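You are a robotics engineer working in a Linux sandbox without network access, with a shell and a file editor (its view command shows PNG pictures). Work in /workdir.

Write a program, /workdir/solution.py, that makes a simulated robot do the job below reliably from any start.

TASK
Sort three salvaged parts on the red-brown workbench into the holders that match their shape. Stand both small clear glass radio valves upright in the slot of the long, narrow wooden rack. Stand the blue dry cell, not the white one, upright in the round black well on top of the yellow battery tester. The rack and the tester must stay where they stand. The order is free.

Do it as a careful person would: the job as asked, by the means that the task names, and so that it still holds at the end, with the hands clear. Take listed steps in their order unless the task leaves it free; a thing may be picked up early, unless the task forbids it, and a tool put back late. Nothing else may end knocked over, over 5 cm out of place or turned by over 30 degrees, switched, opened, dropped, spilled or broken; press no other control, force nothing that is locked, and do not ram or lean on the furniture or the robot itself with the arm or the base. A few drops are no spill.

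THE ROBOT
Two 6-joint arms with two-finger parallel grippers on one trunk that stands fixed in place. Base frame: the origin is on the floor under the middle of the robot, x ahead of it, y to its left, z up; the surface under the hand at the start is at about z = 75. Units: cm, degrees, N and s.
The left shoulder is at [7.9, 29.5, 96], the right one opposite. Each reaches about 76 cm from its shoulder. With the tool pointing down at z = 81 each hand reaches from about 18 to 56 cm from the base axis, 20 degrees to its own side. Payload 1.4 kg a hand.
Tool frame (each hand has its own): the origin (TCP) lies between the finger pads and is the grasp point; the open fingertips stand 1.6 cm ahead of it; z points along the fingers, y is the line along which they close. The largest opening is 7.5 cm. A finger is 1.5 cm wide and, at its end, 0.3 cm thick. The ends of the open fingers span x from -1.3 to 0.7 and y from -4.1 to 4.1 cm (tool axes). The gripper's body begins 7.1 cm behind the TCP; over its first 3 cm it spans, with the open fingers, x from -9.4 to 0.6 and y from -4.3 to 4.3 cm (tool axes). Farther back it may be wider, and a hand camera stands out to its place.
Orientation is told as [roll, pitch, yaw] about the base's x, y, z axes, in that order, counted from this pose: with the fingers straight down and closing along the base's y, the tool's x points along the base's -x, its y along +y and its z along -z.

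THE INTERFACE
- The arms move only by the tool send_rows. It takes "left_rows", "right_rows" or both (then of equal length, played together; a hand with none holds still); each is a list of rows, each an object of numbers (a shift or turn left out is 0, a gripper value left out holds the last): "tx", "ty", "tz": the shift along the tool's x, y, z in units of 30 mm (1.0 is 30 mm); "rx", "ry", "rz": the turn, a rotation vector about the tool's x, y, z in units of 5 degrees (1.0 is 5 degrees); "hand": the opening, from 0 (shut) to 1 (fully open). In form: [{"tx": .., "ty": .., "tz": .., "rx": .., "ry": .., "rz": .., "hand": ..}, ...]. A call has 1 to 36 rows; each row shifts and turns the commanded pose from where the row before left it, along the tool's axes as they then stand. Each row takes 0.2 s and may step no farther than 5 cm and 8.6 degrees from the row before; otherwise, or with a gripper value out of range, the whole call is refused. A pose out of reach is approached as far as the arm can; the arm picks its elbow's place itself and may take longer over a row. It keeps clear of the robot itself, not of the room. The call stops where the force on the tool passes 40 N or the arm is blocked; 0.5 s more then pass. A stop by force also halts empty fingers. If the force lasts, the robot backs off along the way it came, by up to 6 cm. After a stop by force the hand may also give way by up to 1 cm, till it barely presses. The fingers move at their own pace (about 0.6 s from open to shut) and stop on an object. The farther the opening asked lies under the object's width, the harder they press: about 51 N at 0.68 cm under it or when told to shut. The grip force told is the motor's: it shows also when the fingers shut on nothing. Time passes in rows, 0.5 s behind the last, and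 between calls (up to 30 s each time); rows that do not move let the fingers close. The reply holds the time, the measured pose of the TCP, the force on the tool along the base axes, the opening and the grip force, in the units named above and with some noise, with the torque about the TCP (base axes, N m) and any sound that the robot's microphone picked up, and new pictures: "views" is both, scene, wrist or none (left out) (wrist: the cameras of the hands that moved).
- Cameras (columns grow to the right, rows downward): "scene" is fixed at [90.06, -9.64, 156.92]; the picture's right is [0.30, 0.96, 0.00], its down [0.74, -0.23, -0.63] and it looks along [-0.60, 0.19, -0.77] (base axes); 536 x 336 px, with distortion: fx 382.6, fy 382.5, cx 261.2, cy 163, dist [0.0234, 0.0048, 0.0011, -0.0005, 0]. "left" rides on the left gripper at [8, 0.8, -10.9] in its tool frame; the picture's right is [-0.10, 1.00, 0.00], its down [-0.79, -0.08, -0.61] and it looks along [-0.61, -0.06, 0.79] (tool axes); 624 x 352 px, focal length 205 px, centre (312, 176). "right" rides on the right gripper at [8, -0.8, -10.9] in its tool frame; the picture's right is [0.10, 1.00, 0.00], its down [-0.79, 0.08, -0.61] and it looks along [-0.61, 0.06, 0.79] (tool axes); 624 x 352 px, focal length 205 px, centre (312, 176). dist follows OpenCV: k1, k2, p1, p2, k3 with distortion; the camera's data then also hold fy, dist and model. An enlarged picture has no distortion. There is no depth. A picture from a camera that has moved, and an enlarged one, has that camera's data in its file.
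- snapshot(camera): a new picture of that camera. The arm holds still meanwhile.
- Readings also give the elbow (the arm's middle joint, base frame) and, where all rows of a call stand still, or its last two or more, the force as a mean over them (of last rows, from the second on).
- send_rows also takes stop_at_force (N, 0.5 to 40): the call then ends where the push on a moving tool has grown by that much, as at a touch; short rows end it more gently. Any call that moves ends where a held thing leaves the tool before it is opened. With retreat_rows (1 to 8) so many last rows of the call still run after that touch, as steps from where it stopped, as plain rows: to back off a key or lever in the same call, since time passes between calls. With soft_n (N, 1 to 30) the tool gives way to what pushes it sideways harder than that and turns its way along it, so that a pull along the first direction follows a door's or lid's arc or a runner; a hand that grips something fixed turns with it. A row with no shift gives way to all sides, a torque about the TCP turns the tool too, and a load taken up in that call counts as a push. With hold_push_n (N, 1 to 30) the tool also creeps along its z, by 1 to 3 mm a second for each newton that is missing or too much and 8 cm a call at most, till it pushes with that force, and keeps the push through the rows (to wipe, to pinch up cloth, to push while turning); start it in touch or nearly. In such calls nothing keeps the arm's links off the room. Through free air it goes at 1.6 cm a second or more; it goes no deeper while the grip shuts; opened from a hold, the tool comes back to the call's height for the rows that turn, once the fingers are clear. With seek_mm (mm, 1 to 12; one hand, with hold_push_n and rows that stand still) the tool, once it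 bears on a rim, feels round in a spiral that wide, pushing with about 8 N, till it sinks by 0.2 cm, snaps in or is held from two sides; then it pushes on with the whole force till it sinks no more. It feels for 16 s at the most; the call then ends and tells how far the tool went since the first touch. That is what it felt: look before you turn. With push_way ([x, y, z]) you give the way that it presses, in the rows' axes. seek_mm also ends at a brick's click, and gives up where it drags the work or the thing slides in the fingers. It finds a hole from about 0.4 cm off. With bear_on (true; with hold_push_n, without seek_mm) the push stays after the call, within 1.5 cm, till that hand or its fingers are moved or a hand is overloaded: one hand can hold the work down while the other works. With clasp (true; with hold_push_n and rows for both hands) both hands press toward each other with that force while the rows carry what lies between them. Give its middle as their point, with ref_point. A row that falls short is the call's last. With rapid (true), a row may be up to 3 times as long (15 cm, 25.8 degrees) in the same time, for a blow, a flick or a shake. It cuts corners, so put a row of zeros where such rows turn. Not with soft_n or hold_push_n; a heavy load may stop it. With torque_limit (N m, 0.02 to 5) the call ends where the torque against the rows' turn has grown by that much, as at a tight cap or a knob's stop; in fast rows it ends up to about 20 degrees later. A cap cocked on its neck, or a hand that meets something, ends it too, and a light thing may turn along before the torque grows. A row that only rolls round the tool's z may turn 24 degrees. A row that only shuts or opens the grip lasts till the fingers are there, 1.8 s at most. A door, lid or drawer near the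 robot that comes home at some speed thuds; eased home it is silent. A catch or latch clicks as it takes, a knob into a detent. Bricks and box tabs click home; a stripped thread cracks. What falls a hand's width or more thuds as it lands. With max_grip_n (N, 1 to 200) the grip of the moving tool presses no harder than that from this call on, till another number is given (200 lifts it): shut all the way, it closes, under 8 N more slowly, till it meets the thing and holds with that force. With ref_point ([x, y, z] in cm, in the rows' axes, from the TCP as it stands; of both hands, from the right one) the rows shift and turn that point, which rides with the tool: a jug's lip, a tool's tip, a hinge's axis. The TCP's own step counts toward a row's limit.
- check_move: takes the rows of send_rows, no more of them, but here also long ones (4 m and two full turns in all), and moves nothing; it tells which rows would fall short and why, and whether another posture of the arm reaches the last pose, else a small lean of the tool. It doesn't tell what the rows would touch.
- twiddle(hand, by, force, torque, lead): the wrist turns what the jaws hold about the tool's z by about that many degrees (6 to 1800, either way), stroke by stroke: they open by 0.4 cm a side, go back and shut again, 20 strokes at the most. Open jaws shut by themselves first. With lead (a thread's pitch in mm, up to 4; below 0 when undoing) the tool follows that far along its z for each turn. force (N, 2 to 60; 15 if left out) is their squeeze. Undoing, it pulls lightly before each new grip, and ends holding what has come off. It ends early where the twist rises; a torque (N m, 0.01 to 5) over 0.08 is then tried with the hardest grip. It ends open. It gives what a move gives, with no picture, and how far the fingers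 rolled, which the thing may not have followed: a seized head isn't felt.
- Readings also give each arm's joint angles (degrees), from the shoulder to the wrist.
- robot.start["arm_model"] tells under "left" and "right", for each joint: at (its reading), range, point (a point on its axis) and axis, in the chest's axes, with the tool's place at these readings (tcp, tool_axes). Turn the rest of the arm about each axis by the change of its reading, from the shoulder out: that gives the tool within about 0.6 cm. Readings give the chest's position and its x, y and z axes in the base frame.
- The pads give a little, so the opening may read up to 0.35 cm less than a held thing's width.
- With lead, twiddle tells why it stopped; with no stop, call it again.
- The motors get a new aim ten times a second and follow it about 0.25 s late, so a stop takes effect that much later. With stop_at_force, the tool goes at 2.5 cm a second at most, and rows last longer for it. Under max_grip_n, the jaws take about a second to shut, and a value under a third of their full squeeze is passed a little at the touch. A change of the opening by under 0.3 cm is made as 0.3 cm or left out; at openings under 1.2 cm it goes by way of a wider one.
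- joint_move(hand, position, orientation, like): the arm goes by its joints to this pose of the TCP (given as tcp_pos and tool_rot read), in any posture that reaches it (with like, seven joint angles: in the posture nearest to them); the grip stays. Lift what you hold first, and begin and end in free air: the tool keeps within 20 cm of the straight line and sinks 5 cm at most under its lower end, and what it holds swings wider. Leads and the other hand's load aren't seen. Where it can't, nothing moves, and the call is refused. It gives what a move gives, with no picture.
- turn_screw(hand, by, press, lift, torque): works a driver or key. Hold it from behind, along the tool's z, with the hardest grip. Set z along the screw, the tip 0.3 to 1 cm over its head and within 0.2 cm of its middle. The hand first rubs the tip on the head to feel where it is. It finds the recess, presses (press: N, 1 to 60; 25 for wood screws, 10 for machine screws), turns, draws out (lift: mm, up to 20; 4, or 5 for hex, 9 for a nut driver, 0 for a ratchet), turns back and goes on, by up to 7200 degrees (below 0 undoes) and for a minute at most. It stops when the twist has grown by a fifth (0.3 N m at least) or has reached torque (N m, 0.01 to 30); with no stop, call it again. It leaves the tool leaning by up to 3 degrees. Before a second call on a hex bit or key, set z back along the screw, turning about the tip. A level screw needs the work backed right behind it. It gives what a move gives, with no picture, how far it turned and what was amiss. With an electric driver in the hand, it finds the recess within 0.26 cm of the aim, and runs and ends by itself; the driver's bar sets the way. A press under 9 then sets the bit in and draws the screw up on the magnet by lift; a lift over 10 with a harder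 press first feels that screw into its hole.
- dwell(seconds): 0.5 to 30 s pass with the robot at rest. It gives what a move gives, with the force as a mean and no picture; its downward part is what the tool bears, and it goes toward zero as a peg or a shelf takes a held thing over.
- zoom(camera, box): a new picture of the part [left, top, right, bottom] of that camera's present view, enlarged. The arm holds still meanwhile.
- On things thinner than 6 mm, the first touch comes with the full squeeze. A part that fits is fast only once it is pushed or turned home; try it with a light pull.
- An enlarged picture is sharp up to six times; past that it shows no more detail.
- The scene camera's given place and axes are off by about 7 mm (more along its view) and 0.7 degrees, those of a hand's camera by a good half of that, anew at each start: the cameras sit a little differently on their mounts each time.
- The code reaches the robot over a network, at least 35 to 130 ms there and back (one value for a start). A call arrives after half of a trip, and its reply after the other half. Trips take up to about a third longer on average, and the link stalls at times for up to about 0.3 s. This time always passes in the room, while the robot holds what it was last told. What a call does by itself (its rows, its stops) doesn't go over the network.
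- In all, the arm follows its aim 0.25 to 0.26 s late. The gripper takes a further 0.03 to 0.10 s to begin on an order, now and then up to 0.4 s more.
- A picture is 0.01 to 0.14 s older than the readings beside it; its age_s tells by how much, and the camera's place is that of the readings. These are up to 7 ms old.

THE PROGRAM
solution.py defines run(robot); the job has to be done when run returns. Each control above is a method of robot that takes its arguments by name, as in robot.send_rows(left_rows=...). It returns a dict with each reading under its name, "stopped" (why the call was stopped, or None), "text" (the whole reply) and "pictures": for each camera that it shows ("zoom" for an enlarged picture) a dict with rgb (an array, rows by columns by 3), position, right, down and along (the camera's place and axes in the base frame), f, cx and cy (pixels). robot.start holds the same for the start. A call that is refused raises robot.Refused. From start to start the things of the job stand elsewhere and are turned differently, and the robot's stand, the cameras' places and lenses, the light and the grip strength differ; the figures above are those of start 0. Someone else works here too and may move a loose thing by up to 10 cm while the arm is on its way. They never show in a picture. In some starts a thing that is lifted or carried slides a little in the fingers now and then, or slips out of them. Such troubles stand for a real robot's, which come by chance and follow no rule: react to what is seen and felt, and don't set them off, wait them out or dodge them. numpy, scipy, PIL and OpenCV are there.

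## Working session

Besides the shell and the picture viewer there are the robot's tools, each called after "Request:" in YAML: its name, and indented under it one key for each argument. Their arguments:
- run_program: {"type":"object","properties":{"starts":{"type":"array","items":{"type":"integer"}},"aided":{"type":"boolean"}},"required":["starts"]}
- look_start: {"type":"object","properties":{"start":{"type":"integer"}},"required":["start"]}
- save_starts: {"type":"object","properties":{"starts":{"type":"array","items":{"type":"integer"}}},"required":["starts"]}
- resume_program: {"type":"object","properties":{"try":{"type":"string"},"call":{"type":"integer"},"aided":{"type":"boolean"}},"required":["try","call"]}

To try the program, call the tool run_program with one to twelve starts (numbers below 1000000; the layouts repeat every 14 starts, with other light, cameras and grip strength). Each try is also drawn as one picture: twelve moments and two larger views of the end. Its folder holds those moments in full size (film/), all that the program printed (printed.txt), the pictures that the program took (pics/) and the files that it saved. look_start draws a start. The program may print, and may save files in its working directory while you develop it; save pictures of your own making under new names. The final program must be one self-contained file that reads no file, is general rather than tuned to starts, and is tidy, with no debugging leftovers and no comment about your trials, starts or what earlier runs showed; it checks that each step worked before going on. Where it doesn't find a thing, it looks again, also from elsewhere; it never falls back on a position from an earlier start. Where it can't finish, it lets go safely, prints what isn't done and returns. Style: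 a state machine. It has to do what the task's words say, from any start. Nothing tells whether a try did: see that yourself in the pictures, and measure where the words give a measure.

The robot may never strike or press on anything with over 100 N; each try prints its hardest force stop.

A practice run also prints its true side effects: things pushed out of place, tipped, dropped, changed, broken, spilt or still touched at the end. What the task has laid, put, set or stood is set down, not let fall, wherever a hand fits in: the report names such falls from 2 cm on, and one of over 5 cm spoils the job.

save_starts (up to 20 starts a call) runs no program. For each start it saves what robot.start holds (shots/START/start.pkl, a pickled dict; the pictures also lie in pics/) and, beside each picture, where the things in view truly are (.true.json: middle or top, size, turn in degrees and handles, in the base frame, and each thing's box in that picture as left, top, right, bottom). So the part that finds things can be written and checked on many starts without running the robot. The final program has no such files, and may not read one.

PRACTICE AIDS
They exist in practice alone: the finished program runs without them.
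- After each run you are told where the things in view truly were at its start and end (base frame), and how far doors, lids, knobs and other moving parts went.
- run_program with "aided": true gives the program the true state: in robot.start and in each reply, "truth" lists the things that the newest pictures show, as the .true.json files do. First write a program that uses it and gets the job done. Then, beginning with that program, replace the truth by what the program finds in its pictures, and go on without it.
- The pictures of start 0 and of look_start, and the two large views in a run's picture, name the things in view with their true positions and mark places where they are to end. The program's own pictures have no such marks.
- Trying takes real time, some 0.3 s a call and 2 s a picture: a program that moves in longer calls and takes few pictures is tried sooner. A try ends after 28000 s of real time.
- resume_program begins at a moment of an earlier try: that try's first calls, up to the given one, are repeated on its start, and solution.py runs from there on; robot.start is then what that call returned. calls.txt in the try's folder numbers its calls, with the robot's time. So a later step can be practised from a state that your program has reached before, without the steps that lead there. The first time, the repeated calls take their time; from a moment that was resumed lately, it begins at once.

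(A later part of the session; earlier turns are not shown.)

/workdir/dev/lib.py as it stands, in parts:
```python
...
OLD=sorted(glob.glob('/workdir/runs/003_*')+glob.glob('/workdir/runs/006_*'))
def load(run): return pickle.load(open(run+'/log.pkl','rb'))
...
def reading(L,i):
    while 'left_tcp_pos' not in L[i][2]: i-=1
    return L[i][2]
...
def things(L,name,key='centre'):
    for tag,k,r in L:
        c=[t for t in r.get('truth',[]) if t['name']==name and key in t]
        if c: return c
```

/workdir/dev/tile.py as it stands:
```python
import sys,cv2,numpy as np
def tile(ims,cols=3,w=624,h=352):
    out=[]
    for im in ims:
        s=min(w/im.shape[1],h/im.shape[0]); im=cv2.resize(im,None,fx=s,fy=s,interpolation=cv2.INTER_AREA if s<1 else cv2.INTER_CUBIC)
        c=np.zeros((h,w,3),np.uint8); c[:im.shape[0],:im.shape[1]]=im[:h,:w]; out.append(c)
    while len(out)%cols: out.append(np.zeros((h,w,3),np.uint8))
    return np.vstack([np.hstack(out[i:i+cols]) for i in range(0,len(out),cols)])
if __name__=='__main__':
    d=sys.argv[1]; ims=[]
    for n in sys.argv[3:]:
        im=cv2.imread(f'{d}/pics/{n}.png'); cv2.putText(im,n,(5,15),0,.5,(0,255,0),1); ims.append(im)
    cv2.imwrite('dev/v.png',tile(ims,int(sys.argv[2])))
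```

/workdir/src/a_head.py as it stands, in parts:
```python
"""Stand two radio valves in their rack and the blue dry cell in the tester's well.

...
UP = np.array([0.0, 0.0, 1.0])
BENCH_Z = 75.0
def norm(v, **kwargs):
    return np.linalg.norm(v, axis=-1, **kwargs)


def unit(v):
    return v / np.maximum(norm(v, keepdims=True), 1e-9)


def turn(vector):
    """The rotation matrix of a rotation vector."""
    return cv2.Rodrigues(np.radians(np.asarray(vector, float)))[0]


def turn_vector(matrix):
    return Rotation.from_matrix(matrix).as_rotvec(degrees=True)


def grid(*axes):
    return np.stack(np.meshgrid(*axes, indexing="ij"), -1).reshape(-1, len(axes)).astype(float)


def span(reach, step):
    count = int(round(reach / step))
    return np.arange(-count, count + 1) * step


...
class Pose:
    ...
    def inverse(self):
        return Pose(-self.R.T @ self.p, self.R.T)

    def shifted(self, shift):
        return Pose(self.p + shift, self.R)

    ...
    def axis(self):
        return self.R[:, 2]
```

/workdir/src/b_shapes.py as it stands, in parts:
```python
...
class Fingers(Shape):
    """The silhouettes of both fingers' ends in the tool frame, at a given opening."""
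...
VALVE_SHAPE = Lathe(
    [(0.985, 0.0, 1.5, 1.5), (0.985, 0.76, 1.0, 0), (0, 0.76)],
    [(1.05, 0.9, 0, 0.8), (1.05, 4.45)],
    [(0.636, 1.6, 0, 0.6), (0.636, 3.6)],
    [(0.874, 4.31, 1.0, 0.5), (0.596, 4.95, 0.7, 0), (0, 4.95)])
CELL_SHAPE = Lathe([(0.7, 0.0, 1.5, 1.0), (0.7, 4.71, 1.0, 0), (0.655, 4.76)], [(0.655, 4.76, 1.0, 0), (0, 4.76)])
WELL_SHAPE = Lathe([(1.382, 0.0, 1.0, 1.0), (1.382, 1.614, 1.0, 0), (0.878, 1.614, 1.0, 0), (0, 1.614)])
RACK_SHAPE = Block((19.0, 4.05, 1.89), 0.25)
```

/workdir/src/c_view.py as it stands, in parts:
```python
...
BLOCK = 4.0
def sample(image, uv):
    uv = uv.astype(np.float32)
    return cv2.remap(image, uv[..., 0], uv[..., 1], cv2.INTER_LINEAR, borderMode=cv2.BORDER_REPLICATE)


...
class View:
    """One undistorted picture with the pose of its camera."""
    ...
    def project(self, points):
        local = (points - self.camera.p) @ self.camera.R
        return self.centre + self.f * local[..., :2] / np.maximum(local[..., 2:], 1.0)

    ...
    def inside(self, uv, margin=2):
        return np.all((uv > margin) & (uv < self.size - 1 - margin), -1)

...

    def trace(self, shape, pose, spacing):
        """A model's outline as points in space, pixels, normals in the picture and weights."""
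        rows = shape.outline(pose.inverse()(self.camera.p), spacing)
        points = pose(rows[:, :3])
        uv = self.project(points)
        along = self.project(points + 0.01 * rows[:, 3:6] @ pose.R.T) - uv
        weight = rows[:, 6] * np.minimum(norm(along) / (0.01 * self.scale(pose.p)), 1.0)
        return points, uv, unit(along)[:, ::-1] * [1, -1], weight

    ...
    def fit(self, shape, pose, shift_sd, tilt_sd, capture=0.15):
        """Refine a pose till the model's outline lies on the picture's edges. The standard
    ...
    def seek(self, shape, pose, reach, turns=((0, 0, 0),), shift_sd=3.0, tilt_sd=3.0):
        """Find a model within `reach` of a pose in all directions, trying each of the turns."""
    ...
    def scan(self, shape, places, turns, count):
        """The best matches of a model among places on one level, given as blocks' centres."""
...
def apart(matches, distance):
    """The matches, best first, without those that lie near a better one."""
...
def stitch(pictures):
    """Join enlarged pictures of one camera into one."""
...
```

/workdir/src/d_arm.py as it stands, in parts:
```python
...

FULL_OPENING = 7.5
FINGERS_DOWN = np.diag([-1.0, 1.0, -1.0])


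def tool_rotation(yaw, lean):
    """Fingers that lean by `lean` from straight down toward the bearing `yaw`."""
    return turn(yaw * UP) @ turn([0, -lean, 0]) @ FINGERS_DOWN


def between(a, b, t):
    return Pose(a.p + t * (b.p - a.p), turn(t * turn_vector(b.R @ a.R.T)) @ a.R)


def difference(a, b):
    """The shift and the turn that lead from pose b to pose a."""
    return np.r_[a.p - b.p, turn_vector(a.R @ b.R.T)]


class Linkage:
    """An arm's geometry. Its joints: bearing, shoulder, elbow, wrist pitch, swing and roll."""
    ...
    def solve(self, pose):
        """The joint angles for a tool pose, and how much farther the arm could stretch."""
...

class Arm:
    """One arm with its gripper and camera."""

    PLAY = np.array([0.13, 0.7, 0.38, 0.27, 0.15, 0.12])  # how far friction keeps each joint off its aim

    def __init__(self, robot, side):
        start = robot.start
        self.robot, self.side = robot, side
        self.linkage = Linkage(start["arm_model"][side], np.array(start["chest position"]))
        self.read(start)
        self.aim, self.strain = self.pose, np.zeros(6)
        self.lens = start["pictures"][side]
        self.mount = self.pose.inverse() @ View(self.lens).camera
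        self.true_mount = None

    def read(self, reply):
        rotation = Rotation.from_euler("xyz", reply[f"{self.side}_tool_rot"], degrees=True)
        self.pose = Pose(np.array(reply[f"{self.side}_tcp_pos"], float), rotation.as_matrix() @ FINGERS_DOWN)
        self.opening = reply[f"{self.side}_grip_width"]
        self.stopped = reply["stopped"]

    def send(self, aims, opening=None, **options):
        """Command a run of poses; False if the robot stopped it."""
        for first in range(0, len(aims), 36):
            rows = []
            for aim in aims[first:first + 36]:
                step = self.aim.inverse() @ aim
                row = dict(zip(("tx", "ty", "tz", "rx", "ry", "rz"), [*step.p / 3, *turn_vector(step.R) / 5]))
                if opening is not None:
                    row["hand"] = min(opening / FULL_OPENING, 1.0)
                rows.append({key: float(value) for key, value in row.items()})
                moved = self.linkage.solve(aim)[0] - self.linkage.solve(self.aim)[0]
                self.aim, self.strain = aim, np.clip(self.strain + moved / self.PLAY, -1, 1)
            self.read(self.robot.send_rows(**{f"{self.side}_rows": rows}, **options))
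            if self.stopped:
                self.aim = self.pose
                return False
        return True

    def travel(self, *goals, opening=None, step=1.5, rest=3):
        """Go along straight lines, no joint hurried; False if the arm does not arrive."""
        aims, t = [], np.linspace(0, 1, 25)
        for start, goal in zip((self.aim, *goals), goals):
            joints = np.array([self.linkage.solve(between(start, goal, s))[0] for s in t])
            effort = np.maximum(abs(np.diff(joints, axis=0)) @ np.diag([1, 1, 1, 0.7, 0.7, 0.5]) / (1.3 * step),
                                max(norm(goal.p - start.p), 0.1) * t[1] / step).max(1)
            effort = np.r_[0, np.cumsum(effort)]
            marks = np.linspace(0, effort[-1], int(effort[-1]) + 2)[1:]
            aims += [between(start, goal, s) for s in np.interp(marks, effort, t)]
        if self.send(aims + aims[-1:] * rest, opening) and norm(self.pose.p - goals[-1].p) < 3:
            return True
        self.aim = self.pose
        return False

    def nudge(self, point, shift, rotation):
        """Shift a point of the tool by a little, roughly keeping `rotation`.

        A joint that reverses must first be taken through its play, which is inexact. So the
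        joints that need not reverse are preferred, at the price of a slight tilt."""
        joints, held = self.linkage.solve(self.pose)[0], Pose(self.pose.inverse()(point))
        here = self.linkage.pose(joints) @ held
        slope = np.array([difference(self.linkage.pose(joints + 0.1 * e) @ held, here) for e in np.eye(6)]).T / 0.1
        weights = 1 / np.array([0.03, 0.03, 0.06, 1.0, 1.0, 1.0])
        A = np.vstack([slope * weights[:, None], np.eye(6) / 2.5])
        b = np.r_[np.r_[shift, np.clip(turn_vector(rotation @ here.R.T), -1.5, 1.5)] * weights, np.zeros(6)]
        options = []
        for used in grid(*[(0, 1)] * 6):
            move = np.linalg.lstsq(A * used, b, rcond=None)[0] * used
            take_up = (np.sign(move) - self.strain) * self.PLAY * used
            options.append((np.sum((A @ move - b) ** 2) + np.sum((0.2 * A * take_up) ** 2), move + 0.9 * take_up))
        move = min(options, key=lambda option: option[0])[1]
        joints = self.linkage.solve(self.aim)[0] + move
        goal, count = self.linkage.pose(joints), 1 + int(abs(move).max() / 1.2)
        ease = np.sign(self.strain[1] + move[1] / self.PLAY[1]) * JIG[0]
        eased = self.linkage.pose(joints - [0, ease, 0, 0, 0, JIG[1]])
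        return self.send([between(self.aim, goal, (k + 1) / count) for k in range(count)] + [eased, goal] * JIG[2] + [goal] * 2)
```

```bash
cd /workdir && python3 - <<'E'
s=open('src/c_view.py').read()
s=s.replace('''    def trace(self''','''    def colours(self, points):
        """The red, green and blue values seen at points in space."""
        return sample(self.rgb, self.project(points)[None])[0].T

    def hide(self, points):
        """Leave what these points enclose out of later fits."""
        cv2.fillConvexPoly(self.hidden, cv2.convexHull(self.project(points).round().astype(np.int32)), 1)

    def trace(self''',1)
s+='''

class Camera:
    """Takes enlarged pictures; `wide` stands for the camera's whole present view."""

    def __init__(self, robot, name):
        self.robot, self.name = robot, name
        self.wide = View(robot.start["pictures"][name])

    def enlarge(self, middle, power):
        size = self.wide.size / power
        low = np.clip(middle - size / 2, 0, self.wide.size - size)
        box = [int(v) for v in (*low, *(low + size))]
        return self.robot.zoom(camera=self.name, box=box)["pictures"]["zoom"]

    def look(self, points, limit):
        """A view that just holds the points, enlarged `limit` times at the most."""
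        uv = np.clip(self.wide.project(points), 0, self.wide.size)
        power = np.clip(min(self.wide.size / (np.ptp(uv, axis=0) + 6)), 1.05, limit)
        return View(self.enlarge((uv.min(0) + uv.max(0)) / 2, power))

    def overview(self, places):
        """An enlarged view of all those parts of the picture in which places lie."""
        uv = self.wide.project(places)
        tiles = np.unique((3 * uv[self.wide.inside(uv)] / self.wide.size).astype(int), axis=0)
        return View(stitch([self.enlarge((tile + 0.5) / 3 * self.wide.size, 2.8) for tile in tiles]))
'''
open('src/c_view.py','w').write(s)

s=open('src/d_arm.py').read()
s=s[:s.index('class Arm:')]+'''class Arm:
    """One arm with its gripper and camera. Every move starts from the last reading."""

    PLAY = np.array([0.13, 0.7, 0.38, 0.27, 0.15, 0.12])  # how far friction keeps each joint off its aim

    def __init__(self, robot, side):
        self.robot, self.side = robot, side
        self.linkage = Linkage(robot.start["arm_model"][side], np.array(robot.start["chest position"]))
        self.read(robot.start)
        self.strain = np.zeros(6)  # where each joint's aim lies within its play, -1 to 1
        self.camera = Camera(robot, side)
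        self.mount = self.true_mount = self.pose.inverse() @ self.camera.wide.camera
        self.calibrated = False
        self.sign = np.sign(self.linkage.base[1])
        self.home = Pose(self.linkage.base + [22, 8 * self.sign, 4], tool_rotation(20 * self.sign, 5))

    def read(self, reply):
        rotation = Rotation.from_euler("xyz", reply[f"{self.side}_tool_rot"], degrees=True)
        self.pose = Pose(np.array(reply[f"{self.side}_tcp_pos"], float), rotation.as_matrix() @ FINGERS_DOWN)
        self.opening = reply[f"{self.side}_grip_width"]

    def send(self, aims, opening=None, **options):
        """Command a run of poses; False if the robot stopped it."""
        rows = []
        for before, aim in zip([self.pose, *aims], aims):
            step = before.inverse() @ aim
            row = dict(zip(("tx", "ty", "tz", "rx", "ry", "rz"), [*step.p / 3, *turn_vector(step.R) / 5]))
            if opening is not None:
                row["hand"] = min(opening / FULL_OPENING, 1.0)
            rows.append({key: float(value) for key, value in row.items()})
            moved = self.linkage.solve(aim)[0] - self.linkage.solve(before)[0]
            self.strain = np.clip(self.strain + moved / self.PLAY, -1, 1)
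        for first in range(0, len(rows), 36):
            reply = self.robot.send_rows(**{f"{self.side}_rows": rows[first:first + 36]}, **options)
            self.read(reply)
            if reply["stopped"]:
                return False
        return True

    def grip(self, opening, **options):
        return self.send([self.pose] * 3, opening, **options)

    def travel(self, *goals, opening=None, step=1.4, rest=5):
        """Go along straight lines, no joint hurried; False if the arm does not arrive."""
        aims, t = [], np.linspace(0, 1, 25)
        for start, goal in zip((self.pose, *goals), goals):
            joints = np.array([self.linkage.solve(between(start, goal, s))[0] for s in t])
            swings = (abs(np.diff(joints, axis=0)) / [1.3, 1.3, 1.3, 1.8, 1.8, 2.5]).max(1)
            effort = np.r_[0, np.cumsum(np.maximum(swings, max(norm(goal.p - start.p), 0.1) * t[1]) / step)]
            marks = np.linspace(0, effort[-1], int(effort[-1]) + 2)[1:]
            aims += [between(start, goal, s) for s in np.interp(marks, effort, t)]
        return self.send(aims + aims[-1:] * rest, opening) and norm(self.pose.p - goals[-1].p) < 3

    def nudge(self, point, shift, rotation):
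        """Shift a point of the tool by a little, roughly keeping `rotation`.

        A joint that reverses must first be taken through its play, which is inexact. So the
        joints that need not reverse are preferred, at the price of a slight tilt."""
        joints, held = self.linkage.solve(self.pose)[0], Pose(self.pose.inverse()(point))
        here = self.linkage.pose(joints) @ held
        slope = np.array([difference(self.linkage.pose(joints + 0.1 * e) @ held, here) for e in np.eye(6)]).T / 0.1
        weights = 1 / np.array([0.03, 0.03, 0.06, 1.0, 1.0, 1.0])
        A = np.vstack([slope * weights[:, None], np.eye(6) / 2.5])
        b = np.r_[np.r_[shift, np.clip(turn_vector(rotation @ here.R.T), -1.5, 1.5)] * weights, np.zeros(6)]
        options = []
        for used in grid(*[(0, 1)] * 6):
            move = np.linalg.lstsq(A * used, b, rcond=None)[0] * used
            take_up = (np.sign(move) - self.strain) * self.PLAY * used
            options.append((np.sum((A @ move - b) ** 2) + np.sum((0.2 * A * take_up) ** 2), move + 0.9 * take_up))
        move = min(options, key=lambda option: option[0])[1]
        goal = self.pose @ self.linkage.pose(joints).inverse() @ self.linkage.pose(joints + move)
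        count = 1 + int(abs(move).max() / 1.2)
        return self.send([between(self.pose, goal, (k + 1) / count) for k in range(count)] + [goal] * 2)

    def rise(self, height):
        """Lift the tool straight up to a height, if it is lower."""
        return self.pose.p[2] > height - 0.5 or self.travel(self.pose.shifted((height - self.pose.p[2]) * UP), rest=0)

    def park(self):
        if norm(self.pose.p - self.home.p) > 3:
            self.rise(CRUISE_Z + 2)
            self.travel(self.home, step=2.2, rest=0)

    def placed(self, view):
        """Put a view of the hand camera where that camera truly sits on the gripper."""
        self.pose = view.camera @ self.mount.inverse()
        view.camera = self.pose @ self.true_mount
        return view

    def look(self, points, limit=4.0):
        self.camera.wide.camera = self.pose @ self.true_mount
        return self.placed(self.camera.look(points, limit))

    def overview(self, places):
        self.camera.wide.camera = self.pose @ self.true_mount
        return self.placed(self.camera.overview(places))

    def calibrate(self):
        """Find from the open fingertips how the camera sits on the gripper."""
        if not self.calibrated:
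            half = self.opening / 2 + 1.5
            view = self.look(self.pose(grid([0.7], [-half, half], [-2.5, 3.5])))
            match = view.seek(Fingers(self.opening), self.pose, 1.4, shift_sd=1.0, tilt_sd=0.3)
            if match.score > 0.55:
                self.true_mount, self.calibrated = match.pose.inverse() @ view.camera, True
'''
s=s.replace("FULL_OPENING = 7.5\n","FULL_OPENING = 7.5\nCRUISE_Z = BENCH_Z + 13\n")
open('src/d_arm.py','w').write(s)
E
cat > src/e_things.py <<'E'


# ---------------------------------------------------------------- the things of the job

def drum(radius, foot, top, count=12):
    """Points round the two ends of an upright cylinder."""
    angles, heights = grid(np.arange(count) * 2 * np.pi / count, [foot, top]).T
    return np.c_[radius * np.cos(angles), radius * np.sin(angles), heights]


def is_bench(r, g, b):
    return (r - g > 0.12 * r) & (g - b < 0.55 * (r - b))


def is_yellow(r, g, b):
    return (g > 0.72 * r) & (b < 0.75 * g) & (r > 0.85 * g) & (g > 70)


def flank(view, pose, radius, foot, top):
    """The colours on the side of a cylinder that faces the camera."""
    eye = pose.inverse()(view.camera.p)
    angles, heights = grid(np.arctan2(eye[1], eye[0]) + span(0.8, 0.2), np.linspace(foot, top, 8)).T
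    return view.colours(pose(np.c_[radius * np.cos(angles), radius * np.sin(angles), heights]))


def blueness(view, pose):
    r, _, b = flank(view, pose, 0.7, 0.6, 4.3)
    return np.percentile((b - r) / (b + r + 30), 70)


def looks_like_valve(view, pose):
    ground = view.colours(pose(drum(2.0, 0, 0)))
    return np.median(flank(view, pose, 1.0, 0.2, 0.6)[0]) < 0.75 * np.percentile(ground[0], 70)


def looks_like_blue_cell(view, pose):
    return blueness(view, pose) > 0.04


def looks_like_white_cell(view, pose):
    return blueness(view, pose) <= 0.04


def looks_like_well(view, pose):
    return is_yellow(*view.colours(pose(drum(2.0, 0, 0)))).mean() > 0.3


def looks_like_rack(view, pose):
    r, g, b = view.colours(pose(grid(span(8, 1), span(1, 1), [1.0])))
    return np.mean((r > g) & (g > b) & (g - b < 0.75 * (r - b))) > 0.6


@dataclass(frozen=True, eq=False)
class Kind:
    """What is known beforehand of a thing. Heights count from its origin."""

    name: str
    shape: Shape
    looks_right: object
    least_score: float
    radius: float
    height: float
    level: float = BENCH_Z  # the height of its origin
    length: float = 0.0  # of its middle line along x
    grip_height: float = 0.0  # parts only
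    floor: float = 0.0  # holders only
    tolerance: float = 0.0  # holders only: how well a part must be centred before it is lowered

    def hull(self, margin=0.0):
        points = drum(self.radius + margin, -margin, self.height + margin)
        return points + np.sign(points[:, :1].round(6)) * [self.length / 2, 0, 0]


VALVE = Kind("valve", VALVE_SHAPE, looks_like_valve, 0.45, 1.05, 5.5, grip_height=3.8)
CELL = Kind("blue cell", CELL_SHAPE, looks_like_blue_cell, 0.5, 0.7, 4.9, grip_height=3.95)
WHITE_CELL = Kind("white cell", CELL_SHAPE, looks_like_white_cell, 0.55, 0.7, 4.9)
WELL = Kind("tester's well", WELL_SHAPE, looks_like_well, 0.55, 1.4, 1.6, level=BENCH_Z + 3, tolerance=0.09)
RACK = Kind("rack", RACK_SHAPE, looks_like_rack, 0.5, 2.2, 1.8, length=15.5, floor=0.5, tolerance=0.14)
SPOT = Kind("bench", None, None, 0, 0, 0, tolerance=0.5)
HOLDER_OF = {VALVE: RACK, CELL: WELL}
WANTED = {RACK: 1, WELL: 1, VALVE: 2, CELL: 1}


@dataclass(eq=False)
class Thing:
    kind: Kind
    pose: Pose

    def posts(self):
        """Upright cylinders that cover the thing: rows of x, y, radius and top."""
        middles = self.pose(grid(span(self.kind.length / 2, 1.5), [0], [self.kind.height]))
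        return np.c_[middles[:, :2], np.full(len(middles), self.kind.radius), middles[:, 2]]


def recognise(kind, camera, view, places, count, known=(), loose=False):
    """Up to `count` things of a kind: scan an overview, then confirm each in a close view.
    `loose` allows for a hand camera, whose height and tilt are less well known."""
    turns = [turn(yaw * UP) for yaw in (range(0, 180, 6) if kind.length else [0])]
    leeway = ([1, 1, 2.0], 3.0) if loose else ([1, 1, 0.4], [0.7, 0.7, 4])
    starts = [match for lift in ((-2.5, 0, 2.5) if loose else (0,))
              for match in view.scan(kind.shape, places + (kind.level - BENCH_Z + lift) * UP, turns, 12)]
    fits = [view.fit(kind.shape, start.pose, *leeway, 1.5 * kind.shape.grain) for start in starts]
    fits = [m for m in fits if m.score > 0.75 * kind.least_score and kind.looks_right(view, m.pose)
            and all(norm((m.pose.p - thing.pose.p)[:2]) > 2.0 for thing in known)]
    found = []
    for match in apart(fits, 1.8 + kind.length / 2)[:count + 3]:
        close = camera.look(match.pose(kind.hull(1.5)), 6.0)
        match = close.fit(kind.shape, match.pose, *leeway, 1.5 * kind.shape.grain)
        if match.score > kind.least_score and kind.looks_right(close, match.pose):
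            found.append(match)
        if sum(m.score > kind.least_score + 0.1 for m in found) >= count:
            break
    return [Thing(kind, levelled(match.pose, kind.level)) for match in apart(found, 1.8)[:count]]


def levelled(pose, z):
    return Pose(np.r_[pose.p[:2], z], turn(np.degrees(np.arctan2(pose.R[1, 0], pose.R[0, 0])) * UP))
E
cat > src/f_plan.py <<'E'


# ---------------------------------------------------------------- choosing arm, lean and seat

LEANS = (20, 25, 30, 35, 40, 44, 48, 52, 56)
SPARE_OPENING = 2.6
CAMERA_BALL = (8.0, 0.0, -10.9, 2.4)


def gripper_balls(opening):
    """Balls that cover the fingers, the palm and the camera: rows of tool x, y, z and radius."""
    finger = np.array([(0.5, 0.15, 1.4, 0.2), (-0.5, 0.15, 1.4, 0.2), (0.3, 0.3, 0, 0.35), (-1.3, 0.3, 0, 0.35),
                       (0.2, 0.5, -2, 0.5), (0, 0.8, -4, 0.8), (-0.4, 1.0, -6.5, 1.1)]) + [0, opening / 2, 0, 0]
    body = [(-1, y, -8.5, 1.7) for y in (-3, 0, 3)] + [(4, 0, -12, 1.2), CAMERA_BALL]
    return np.vstack([finger, finger * [1, -1, 1, 1], body])


def gaps(points, posts):
    """The distance of each point from each post."""
    aside = norm(points[:, None, :2] - posts[:, :2]) - posts[:, 2]
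    return np.hypot(np.maximum(aside, 0), np.maximum(points[:, None, 2] - posts[:, 3], 0))


@dataclass
class Stance:
    """A tool pose for taking or setting a part, and how awkward it is."""

    cost: float
    pose: Pose = None


@dataclass
class Plan:
    cost: float
    arm: Arm = None
    part: Thing = None
    pick: Pose = None
    holder: Thing = None
    seat: np.ndarray = None  # where the part's foot is to stand, in the holder's axes
    place: Pose = None


def cheapest(options):
    return min(options, key=lambda option: option.cost, default=Plan(np.inf))


class Planner:
    def __init__(self, arms, things, failed):
        self.arms, self.things, self.failed = arms, things, failed

    def obstacles(self, part):
        bench = np.array([[0, 0, 1e3, BENCH_Z]])
        return [bench] + [thing.posts() for thing in self.things if thing is not part]

    def stance(self, arm, kind, foot, lean, opening, obstacles):
        """The least awkward way to hold an upright part at `foot` with this lean."""
        balls, posts = gripper_balls(opening), np.vstack(obstacles)
        groups = np.cumsum([0] + [len(o) for o in obstacles[:-1]])
        options = [Stance(np.inf)]
        for swing in span(60, 12):
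            pose = Pose(foot + kind.grip_height * UP, tool_rotation(arm.linkage.bearing(foot) + swing, lean))
            slack = min(arm.linkage.slack(pose.shifted(rise * UP)) for rise in (0, 8))
            if slack < 0.5:
                continue
            room = np.minimum.reduceat((gaps(pose(balls[:, :3]), posts) - balls[:, 3:]).min(0), groups)
            if room.min() < 0.3:
                continue
            sight = np.linspace(pose(CAMERA_BALL[:3]), foot + 2 * UP, 10)
            cost = (np.sum(3 * np.maximum(2.2 - room, 0) ** 2) + (max(6.5 - slack, 0) / 2) ** 2
                    + 3 * max(1.5 - gaps(sight, posts[posts[:, 3] > foot[2] + 3]).min(initial=9), 0)
                    + (swing / 40) ** 2 + ((lean - 24) / 25) ** 2
                    + sum(4 for side, old in self.failed
                          if side == arm.side and np.all(abs(difference(old, pose)) < [3, 3, 3, 8, 8, 8])))
            options.append(Stance(cost, pose))
        return cheapest(options)

    def move(self, part, targets, others):
        """The best way to carry a part to one of the targets: holder, seat and added cost."""
        kind, obstacles, plans = part.kind, self.obstacles(others), []
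        for arm, lean in product(self.arms, LEANS):
            pick = self.stance(arm, kind, part.pose.p, lean, 2 * kind.radius + SPARE_OPENING, obstacles)
            for holder, seat, extra in targets if pick.pose else ():
                place = self.stance(arm, kind, holder.pose(seat), lean, 2 * kind.radius + 1, obstacles)
                plans.append(Plan(pick.cost + place.cost + extra, arm, part, pick.pose, holder, seat, place.pose))
        return cheapest(plans)

    def seats(self, kind):
        """The free seats of the holder for this kind of part."""
        seats = []
        for holder in (thing for thing in self.things if thing.kind is HOLDER_OF[kind]):
            taken = [thing.pose.p for thing in self.things if thing.kind is kind and within(holder, thing.pose.p)]
            for along in span(6, 1.5) if holder.kind.length else [0.0]:
                seat = np.array([along, 0, holder.kind.floor])
                room = min((norm(holder.pose(seat) - p) for p in taken), default=99)
                if room > 4.2:
                    seats.append((holder, seat, 0.1 * abs(abs(along) - 3) + 0.3 * max(7 - room, 0)))
        return seats

    def direct(self, part):
        return self.move(part, self.seats(part.kind), part)

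    def relay(self, part, spots):
        """A first leg to a bare spot, from which the part is easier to bring to its holder."""
        seats = self.seats(part.kind)
        if not seats:
            return Plan(np.inf)
        goal, posts = seats[0][0].pose.p, np.vstack(self.obstacles(part)[1:])
        spots = spots[gaps(spots, posts).min(1) > 5]
        far = [max(min(norm(spot - arm.linkage.base) for arm in self.arms if
                       norm(p - arm.linkage.base) <= min(norm(p - a.linkage.base) for a in self.arms))
                   for p in (part.pose.p, goal)) for spot in spots]
        plans = []
        for spot in spots[np.argsort(far)[:6]]:
            onward = self.move(Thing(part.kind, Pose(spot)), seats[::2], part).cost
            plans.append(self.move(part, [(Thing(SPOT, Pose(spot)), np.zeros(3), onward + 5)], part))
        return cheapest(plans)


def within(holder, point):
    """Whether a point lies over a holder's opening."""
    x, y, _ = holder.pose.inverse()(point)
    return np.hypot(max(abs(x) - holder.kind.length / 2, 0), y) < holder.kind.radius - 0.6


def lookout(pose, target, height):
    """A pose over `pose`, drawn back till the hand camera has the target well in view."""
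    raised = Pose(np.r_[pose.p[:2], height], pose.R)
    eye, ahead = raised(CAMERA_BALL[:3]), unit(pose.axis * [1, 1, 0])
    steepest = np.arccos(-pose.axis[2]) + np.radians(10)
    return raised.shifted(-ahead * np.clip((eye - target)[2] * np.tan(steepest) - (target - eye) @ ahead, 0, 14))
E
cat > src/g_job.py <<'E'


# ---------------------------------------------------------------- the state machine

GRIP_FORCE = 15
GATE = 0.35  # the height over the rim at which a part is centred
MOST_SETBACKS = 10


class State(Enum):
    SURVEY = auto()
    SEARCH = auto()
    PLAN = auto()
    APPROACH = auto()
    GRASP = auto()
    CARRY = auto()
    INSERT = auto()
    PUT_BACK = auto()
    RELEASE = auto()
    FINISH = auto()
    END = auto()


class Job:
    """Each state is the method of its name, and returns the state that follows."""

    def __init__(self, robot):
        self.arms = [Arm(robot, side) for side in ("left", "right")]
        self.scene = Camera(robot, "scene")
        places = grid(np.arange(14, 84, BLOCK), span(64, BLOCK), [BENCH_Z])
        self.places = places[np.min([norm((places - arm.linkage.base)[:, :2]) for arm in self.arms], 0) < 76]
        self.holders, self.loose, self.placed, self.clutter = [], [], [], []
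        self.bare = np.zeros((0, 3))
        self.failed, self.setbacks = [], 0
        self.plan_now = Plan(np.inf)
        self.seen = self.held = self.target = None

    def run(self):
        state = State.SURVEY
        while state is not State.END:
            state = getattr(self, state.name.lower())()

    # ---- finding things

    def missing(self, kind):
        return WANTED[kind] - sum(thing.kind is kind for thing in self.holders + self.loose + self.placed)

    def take_stock(self, camera, loose):
        """Add what a camera shows of the things that are still missing."""
        view = camera.overview(self.places)
        for kind in WANTED:
            if self.missing(kind) > 0:
                group = self.loose if kind in HOLDER_OF else self.holders
                found = recognise(kind, camera, view, self.places, self.missing(kind), self.placed + self.loose, loose)
                group += found
        return view

    def survey(self):
        for arm in self.arms:
            arm.park()
        if self.setbacks > MOST_SETBACKS or len(self.placed) == 3:
            return State.FINISH
        self.loose = []
        view = self.take_stock(self.scene, loose=False)
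        if not self.clutter:
            self.clutter = recognise(WHITE_CELL, self.scene, view, self.places, 1, self.loose)
            ring = [is_bench(*view.colours(place + drum(3.5, 0, 0))).mean() for place in self.places]
            self.bare = self.places[(np.array(ring) > 0.9) & view.inside(view.project(self.places), 40)]
        return State.SEARCH if any(self.missing(kind) > 0 for kind in WANTED) else State.PLAN

    def search(self):
        """Look over the bench with the hand cameras."""
        for arm, bearing in product(self.arms, (-25, 15, -60)):
            if any(self.missing(kind) > 0 for kind in WANTED):
                for other in self.arms:
                    if other is not arm:
                        other.park()
                yaw = bearing * arm.sign
                arm.travel(Pose(arm.linkage.base + turn(yaw * UP) @ [35, 0, 1], tool_rotation(yaw, 22)),
                           opening=FULL_OPENING, step=2.0, rest=10)
                self.take_stock(arm, loose=True)
        return State.PLAN

    def plan(self):
        planner = Planner(self.arms, self.holders + self.loose + self.placed + self.clutter, self.failed)
        plan = cheapest(planner.direct(part) for part in self.loose)
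        if plan.cost > 14:
            plan = cheapest([plan] + [planner.relay(part, self.bare) for part in self.loose])
        self.plan_now = plan
        return State.APPROACH if plan.cost < np.inf else State.FINISH

    def setback(self, pose=None):
        """Count a step that failed, and shun its pose from now on."""
        self.setbacks += 1
        if pose is not None:
            self.failed.append((self.plan_now.arm.side, pose))
        return State.SURVEY

    # ---- taking a part

    def sight(self, kind, pose, reach, hide=(), **leeway):
        """Look for a thing with the working hand's camera; None if it is not there."""
        view = self.plan_now.arm.look(pose(kind.hull(reach)))
        for points in hide:
            view.hide(points)
        turns = grid([0], [0], [-4, 0, 4]) if kind.length and reach > 2 else [(0, 0, 0)]
        match = view.seek(kind.shape, pose, reach, turns, **leeway)
        return match.pose if match.score > kind.least_score and kind.looks_right(view, match.pose) else None

    def approach(self):
        plan = self.plan_now
        arm, kind = plan.arm, plan.part.kind
        for other in self.arms:
            if other is not arm:
                other.park()
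        if not arm.travel(lookout(plan.pick, plan.part.pose.p, CRUISE_Z), opening=2 * kind.radius + SPARE_OPENING, rest=8):
            return self.setback(plan.pick)
        arm.calibrate()
        self.seen = self.sight(kind, plan.part.pose, 4.0)
        return State.GRASP if self.seen else self.setback()

    def grasp(self):
        plan = self.plan_now
        arm, kind = plan.arm, plan.part.kind
        over = Pose(self.seen([0, 0, kind.height + 2.6]), plan.pick.R)
        if not arm.travel(Pose(np.r_[over.p[:2], max(arm.pose.p[2], over.p[2])], over.R), over, rest=8):
            return self.setback(plan.pick)
        for attempt in range(9):
            self.seen = self.sight(kind, self.seen, 1.0 if attempt else 2.0)
            if not self.seen:
                return self.setback()
            offset = self.seen([0, 0, kind.grip_height]) - arm.pose.p
            aside, along = offset @ arm.pose.R[:, 1], offset @ self.seen.axis
            if abs(aside) < 0.13 and abs(along) < 0.22 and norm(offset) < 0.35:
                break
            across = offset - along * self.seen.axis
            descent = max(along, -2.2) if norm(across) < 0.7 else max(along, 0)
            if not arm.nudge(arm.pose.p, across + descent * self.seen.axis, plan.pick.R):
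                return self.setback(plan.pick)
        if norm(offset) > 0.6:
            return self.setback(plan.pick)
        self.held = arm.pose.inverse() @ self.seen
        self.held.p[1] -= self.held([0, 0, kind.grip_height])[1]
        arm.grip(0, max_grip_n=GRIP_FORCE)
        if not self.holding():
            arm.grip(2 * kind.radius + SPARE_OPENING)
            return self.setback(plan.pick)
        return State.CARRY

    # ---- carrying it and setting it down

    def holding(self):
        return abs(self.plan_now.arm.opening - 2 * self.plan_now.part.kind.radius + 0.1) < 0.45

    def watch_part(self, sunk=0.0):
        """Renew the part's pose in the hand; `sunk` is how much of its foot a holder hides."""
        arm, kind = self.plan_now.arm, self.plan_now.part.kind
        view = arm.look((arm.pose @ self.held)(kind.hull(1.0)))
        pose = arm.pose @ self.held
        if sunk > 0:
            view.hide(pose(drum(kind.radius + 0.25, -0.3, sunk)))
        match = view.fit(kind.shape, pose, 0.08, 0.7, 0.12)
        if sunk <= 0:
            tilts = np.outer(span(12, 6) if match.score > 0.5 else span(36, 6), arm.pose.R[:, 1])
            fresh = view.seek(kind.shape, pose, 0.8 if match.score > 0.5 else 1.8, tilts, shift_sd=1.0)
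            match = fresh if fresh.score > match.score + 0.04 else match
        if match.score > 0.8 * kind.least_score:
            self.held = arm.pose.inverse() @ match.pose

    def blind_spots(self):
        """What the part and the fingers hide from the hand camera."""
        arm = self.plan_now.arm
        finger = np.array([(0.9, -0.1, 1.8), (0.9, 0.5, 1.8), (0.9, 2.2, -6.5), (-3, -0.1, -2), (-7, -0.1, -6.5)])
        fingers = [arm.pose((finger + [0, arm.opening / 2, 0]) * [1, side, 1]) for side in (-1, 1)]
        return fingers + [(arm.pose @ self.held)(self.plan_now.part.kind.hull(0.12))]

    def watch_holder(self):
        holder = self.target
        if holder.kind.shape:
            view = self.plan_now.arm.look(holder.pose(holder.kind.hull(1.0)))
            for points in self.blind_spots():
                view.hide(points)
            match = view.fit(holder.kind.shape, holder.pose, 0.4, 1.0, 3 * holder.kind.shape.grain)
            fresh = view.seek(holder.kind.shape, holder.pose, 1.0, shift_sd=1.0, tilt_sd=2.0)
            match = fresh if fresh.score > match.score + 0.04 else match
            holder.pose = match.pose
            return match.score > 0.8 * holder.kind.least_score
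        return True

    def upright(self, foot, rotation):
        """The tool pose near `rotation` at which the held part stands upright at `foot`."""
        lean = np.cross(rotation @ self.held.axis, self.target.pose.axis)
        rotation = turn(unit(lean) * max(np.degrees(np.arcsin(norm(lean))) - 1.5, 0)) @ rotation
        return Pose(foot - rotation @ self.held.p, rotation)

    def carry(self):
        plan = self.plan_now
        arm, kind = plan.arm, plan.part.kind
        route = np.linspace(plan.pick.p, plan.place.p, 20)
        tops = [top for thing in self.placed for x, y, _, top in thing.posts() if norm(route[:, :2] - (x, y)).min() < 16]
        height = max(tops + [BENCH_Z + VALVE.height]) + 2.8 + kind.grip_height + max(self.seen.p[2] - BENCH_Z, 0)
        arrived = arm.nudge(arm.pose.p, UP, plan.pick.R) and arm.rise(height)
        if self.holding():
            self.watch_part()
            height += max(-(arm.pose.R @ self.held.p)[2] - kind.grip_height, 0)
            arrived = arm.travel(lookout(plan.place, plan.holder.pose(plan.seat), height), rest=8)
        if not self.holding():
            return self.setback()
        self.watch_part()
        self.target = Thing(plan.holder.kind, plan.holder.pose)
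        if plan.holder.kind.shape:
            self.target.pose = self.sight(plan.holder.kind, plan.holder.pose, 4.0, self.blind_spots())
        if not (arrived and self.target.pose):
            return State.PUT_BACK
        return State.INSERT

    def insert(self):
        plan = self.plan_now
        return State.RELEASE if self.lower(plan.seat, plan.place.R) else (
            State.PUT_BACK if self.holding() else self.setback())

    def put_back(self):
        """Stand the part where it was taken from."""
        plan = self.plan_now
        self.setback(plan.place)
        plan.arm.rise(CRUISE_Z + 1)
        self.target = Thing(SPOT, Pose(self.seen.p))
        self.lower(np.zeros(3), plan.pick.R)
        return State.RELEASE

    def lower(self, seat, rotation):
        """Bring the held part over a seat of the target and lower it till it stands there."""
        arm, holder = self.plan_now.arm, self.target
        rim, depth = holder.kind.height, holder.kind.height - holder.kind.floor
        free = np.array([1.0 if holder.kind.length else 0.0, 0.0])
        start = self.upright(holder.pose(np.r_[seat[:2], rim + 2.5]), rotation)
        if not arm.travel(Pose(np.r_[start.p[:2], max(arm.pose.p[2], start.p[2])], start.R), start, rest=8):
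            return False
        bias, height, drop, pressed, misses = np.zeros(3), None, 0.0, 0.0, 0
        for _ in range(60):
            if not self.holding():
                return False
            self.watch_part(0.0 if height is None or not depth else drop - height + 0.05)
            if not self.watch_holder() and (height is None or height > -0.5):
                return False
            foot = (arm.pose @ self.held).p + bias
            local = holder.pose.inverse()(foot) - np.r_[seat[:2], rim]
            miss = local[:2] - np.clip(local[:2], -free, free)
            if height is not None:
                pressed = max(pressed + drop - (height - local[2]) - 0.08, 0) if drop > 0 else 0.0
            height = local[2]
            if pressed > 0.55 or (depth and height < -depth - 0.25):
                arm.send([arm.pose.shifted(0.8 * pressed * UP)] * 2)
                if height < -0.55 * depth or not depth:
                    return True
                misses += 1
                if misses > 6:
                    return False
                sight = unit(foot - (arm.pose @ arm.true_mount).p)
                bias += sight * np.clip(height, -0.3, 0.3) / max(-sight @ holder.pose.axis, 0.4)
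                miss, drop, pressed = np.zeros(2), -0.6, 0.0
            elif not depth:
                drop = 0.45
            elif height > GATE + 0.25:
                drop = min(height - GATE, 1.0)
            elif height > -0.2 and norm(miss) > holder.kind.tolerance:
                drop = min(height - GATE + 0.15, 0.0)
            else:
                drop = 0.55 if height > -depth + 0.5 else 0.35
            arm.nudge(foot, holder.pose.R @ np.r_[-miss, -drop], self.upright(foot, start.R).R)
        return False

    def release(self):
        plan = self.plan_now
        arm, kind, holder = plan.arm, plan.part.kind, self.target
        standing = arm.pose @ self.held
        arm.grip(2 * kind.radius + 1.2)
        arm.nudge(arm.pose.p, 1.2 * holder.pose.axis, arm.pose.R)
        arm.travel(arm.pose.shifted(3 * UP))
        if holder.kind is not SPOT:
            view = arm.look(standing(kind.hull(1.5)))
            view.hide(standing(drum(kind.radius + 0.3, -0.4, holder.kind.height - holder.kind.floor)))
            match = view.seek(kind.shape, standing, 1.0, shift_sd=0.5, tilt_sd=5.0)
            if match.score > 0.85 * kind.least_score and match.pose.axis @ holder.pose.axis > 0.95:
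                self.placed.append(Thing(kind, Pose(plan.holder.pose(holder.pose.inverse()(standing.p)))))
            else:
                self.setback(plan.place)
        return State.SURVEY

    def finish(self):
        for arm in self.arms:
            arm.park()
        for kind, holder in HOLDER_OF.items():
            left = WANTED[kind] - sum(thing.kind is kind for thing in self.placed)
            if left:
                print(f"Not done: {left} x {kind.name} is not in the {holder.name}.")
        return State.END


def run(robot):
    Job(robot).run()
E
cat > dev/t13.py <<'E'
from lib import *
# colour statistics and offline plans
class FakeRobot:
    def __init__(s,st): s.start=st
for run in OLD:
    L=load(run); sz=[View(r['pictures']['zoom']) for t,k,r in L if t=='sz']; o=run[-2:]
    cells=things(L,'dry cell'); blue=[t for t in cells if t['yaw']!=-15 or len(cells)==1][0]
    P=[foot(blue),foot(things(L,'output valve')[0]),foot(things(L,'preamp valve')[0]),np.array(things(L,'battery tester well','top')[0]['top'])]; rk=things(L,'valve rack')[0]
    poses=[Pose(p) for p in P]+[Pose(foot(rk),turn([0,0,rk['yaw']]))]; kinds=[CELL,VALVE,VALVE,WELL,RACK]
    for v,K,p in zip(sz,kinds,poses):
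        m=v.scan(K.shape,p.p+np.pad(grid([-4,0,4],[-4,0,4]),((0,0),(0,1))),[p.R],1)[0]; m=v.fit(K.shape,m.pose,[1,1,.4],[.7,.7,4],1.5*K.shape.grain)
        o+=f' {m.score:.2f}{"+" if K.looks_right(v,m.pose) else "-"}'+(f'({blueness(v,m.pose):.2f})' if K is CELL else '')
    arms=[Arm(FakeRobot(L[0][2]),h) for h in('left','right')]; T=[Thing(K,p) for K,p in zip(kinds,poses)]; loose=T[:3]; t0=time.time()
    while loose:
        pl=cheapest(Planner(arms,T,[]).direct(p) for p in loose)
        if pl.cost==np.inf: o+=' | none'; break
        sw=lambda q:round(np.degrees(np.arctan2(q.axis[1],q.axis[0]))-pl.arm.linkage.bearing(q.p))
        o+=f' | {pl.part.kind.name[0]} {pl.arm.side[0]} c{pl.cost:.1f} l{np.degrees(np.arccos(-pl.pick.axis[2])):.0f} {sw(pl.pick)},{sw(pl.place)} s{pl.seat[0]:.0f}'; loose.remove(pl.part); pl.part.pose=Pose(pl.holder.pose(pl.seat))
    print(o,round(time.time()-t0,1))
E
python3 dev/t13.py
```

```text
t0 0.76+(0.14) 0.69+ 0.62+ 0.94+ 0.71+ | v l c5.9 l40 0,0 s-3 | v l c6.3 l44 0,0 s4 | b r c7.3 l30 0,0 s0 0.5
t4 0.65+(0.26) 0.71+ 0.65+ 0.89+ 0.85+ | v l c6.0 l44 0,0 s-3 | b r c7.3 l30 0,0 s0 | v l c11.6 l52 0,0 s4 0.4
15 0.74+(0.22) 0.61+ 0.66+ 0.86+ 0.84+ | v l c6.0 l44 0,0 s-3 | v l c6.6 l48 0,0 s4 | b r c7.3 l30 0,0 s0 0.6
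16 0.79+(0.16) 0.72+ 0.67+ 0.92+ 0.75+ | v r c5.7 l30 0,0 s-3 | v l c6.3 l44 -12,0 s4 | b r c7.3 l30 0,0 s0 0.8
17 0.77+(0.27) 0.64+ 0.68+ 0.93+ 0.84+ | v l c6.0 l44 0,0 s-3 | v l c6.6 l48 0,0 s4 | b r c7.3 l30 0,0 s0 0.6
19 0.79+(0.17) 0.39- 0.49+ 0.90+ 0.81+ | v l c6.2 l48 0,0 s-3 | b r c7.4 l40 0,0 s0 | v l c7.9 l52 0,0 s4 0.5
20 0.82+(0.26) 0.64+ 0.66+ 0.91+ 0.91+ | v r c5.7 l35 0,0 s-3 | v r c6.7 l48 0,-12 s4 | b r c7.3 l30 0,0 s0 0.6
21 0.80+(0.29) 0.68+ 0.65+ 0.90+ 0.76+ | v l c5.8 l40 0,0 s-3 | v l c6.1 l40 0,0 s4 | b r c7.3 l30 0,0 s0 0.6
22 0.80+(0.31) 0.64+ 0.65+ 0.94+ 0.61+ | v r c6.1 l44 0,0 s-3 | v l c8.4 l52 0,0 s4 | b r c9.0 l40 -48,0 s0 0.5
23 0.72+(0.10) 0.58+ 0.65+ 0.91+ 0.76+ | v l c5.7 l30 0,0 s-3 | v l c5.9 l30 0,0 s4 | none 0.7
24 0.73+(0.33) 0.59+ 0.38+ 0.88+ 0.86+ | v r c6.0 l44 0,0 s-3 | b r c7.3 l30 0,0 s0 | v l c8.4 l52 0,0 s4 0.5
25 0.80+(0.30) 0.63+ 0.63+ 0.95+ 0.82+ | v l c6.1 l44 0,-12 s-3 | b r c8.2 l44 24,0 s0 | v l c8.3 l52 0,0 s4 0.4
26 0.70+(0.12) 0.65+ 0.65+ 0.90+ 0.85+ | v r c6.5 l48 0,0 s-6 | b r c7.3 l35 0,0 s0 | v l c15.6 l52 0,0 s2 0.4
27 0.76+(0.33) 0.67+ 0.63+ 0.89+ 0.78+ | v r c5.7 l35 0,0 s-3 | b r c7.9 l30 -24,0 s0 | v l c8.5 l52 0,0 s4 0.5
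```

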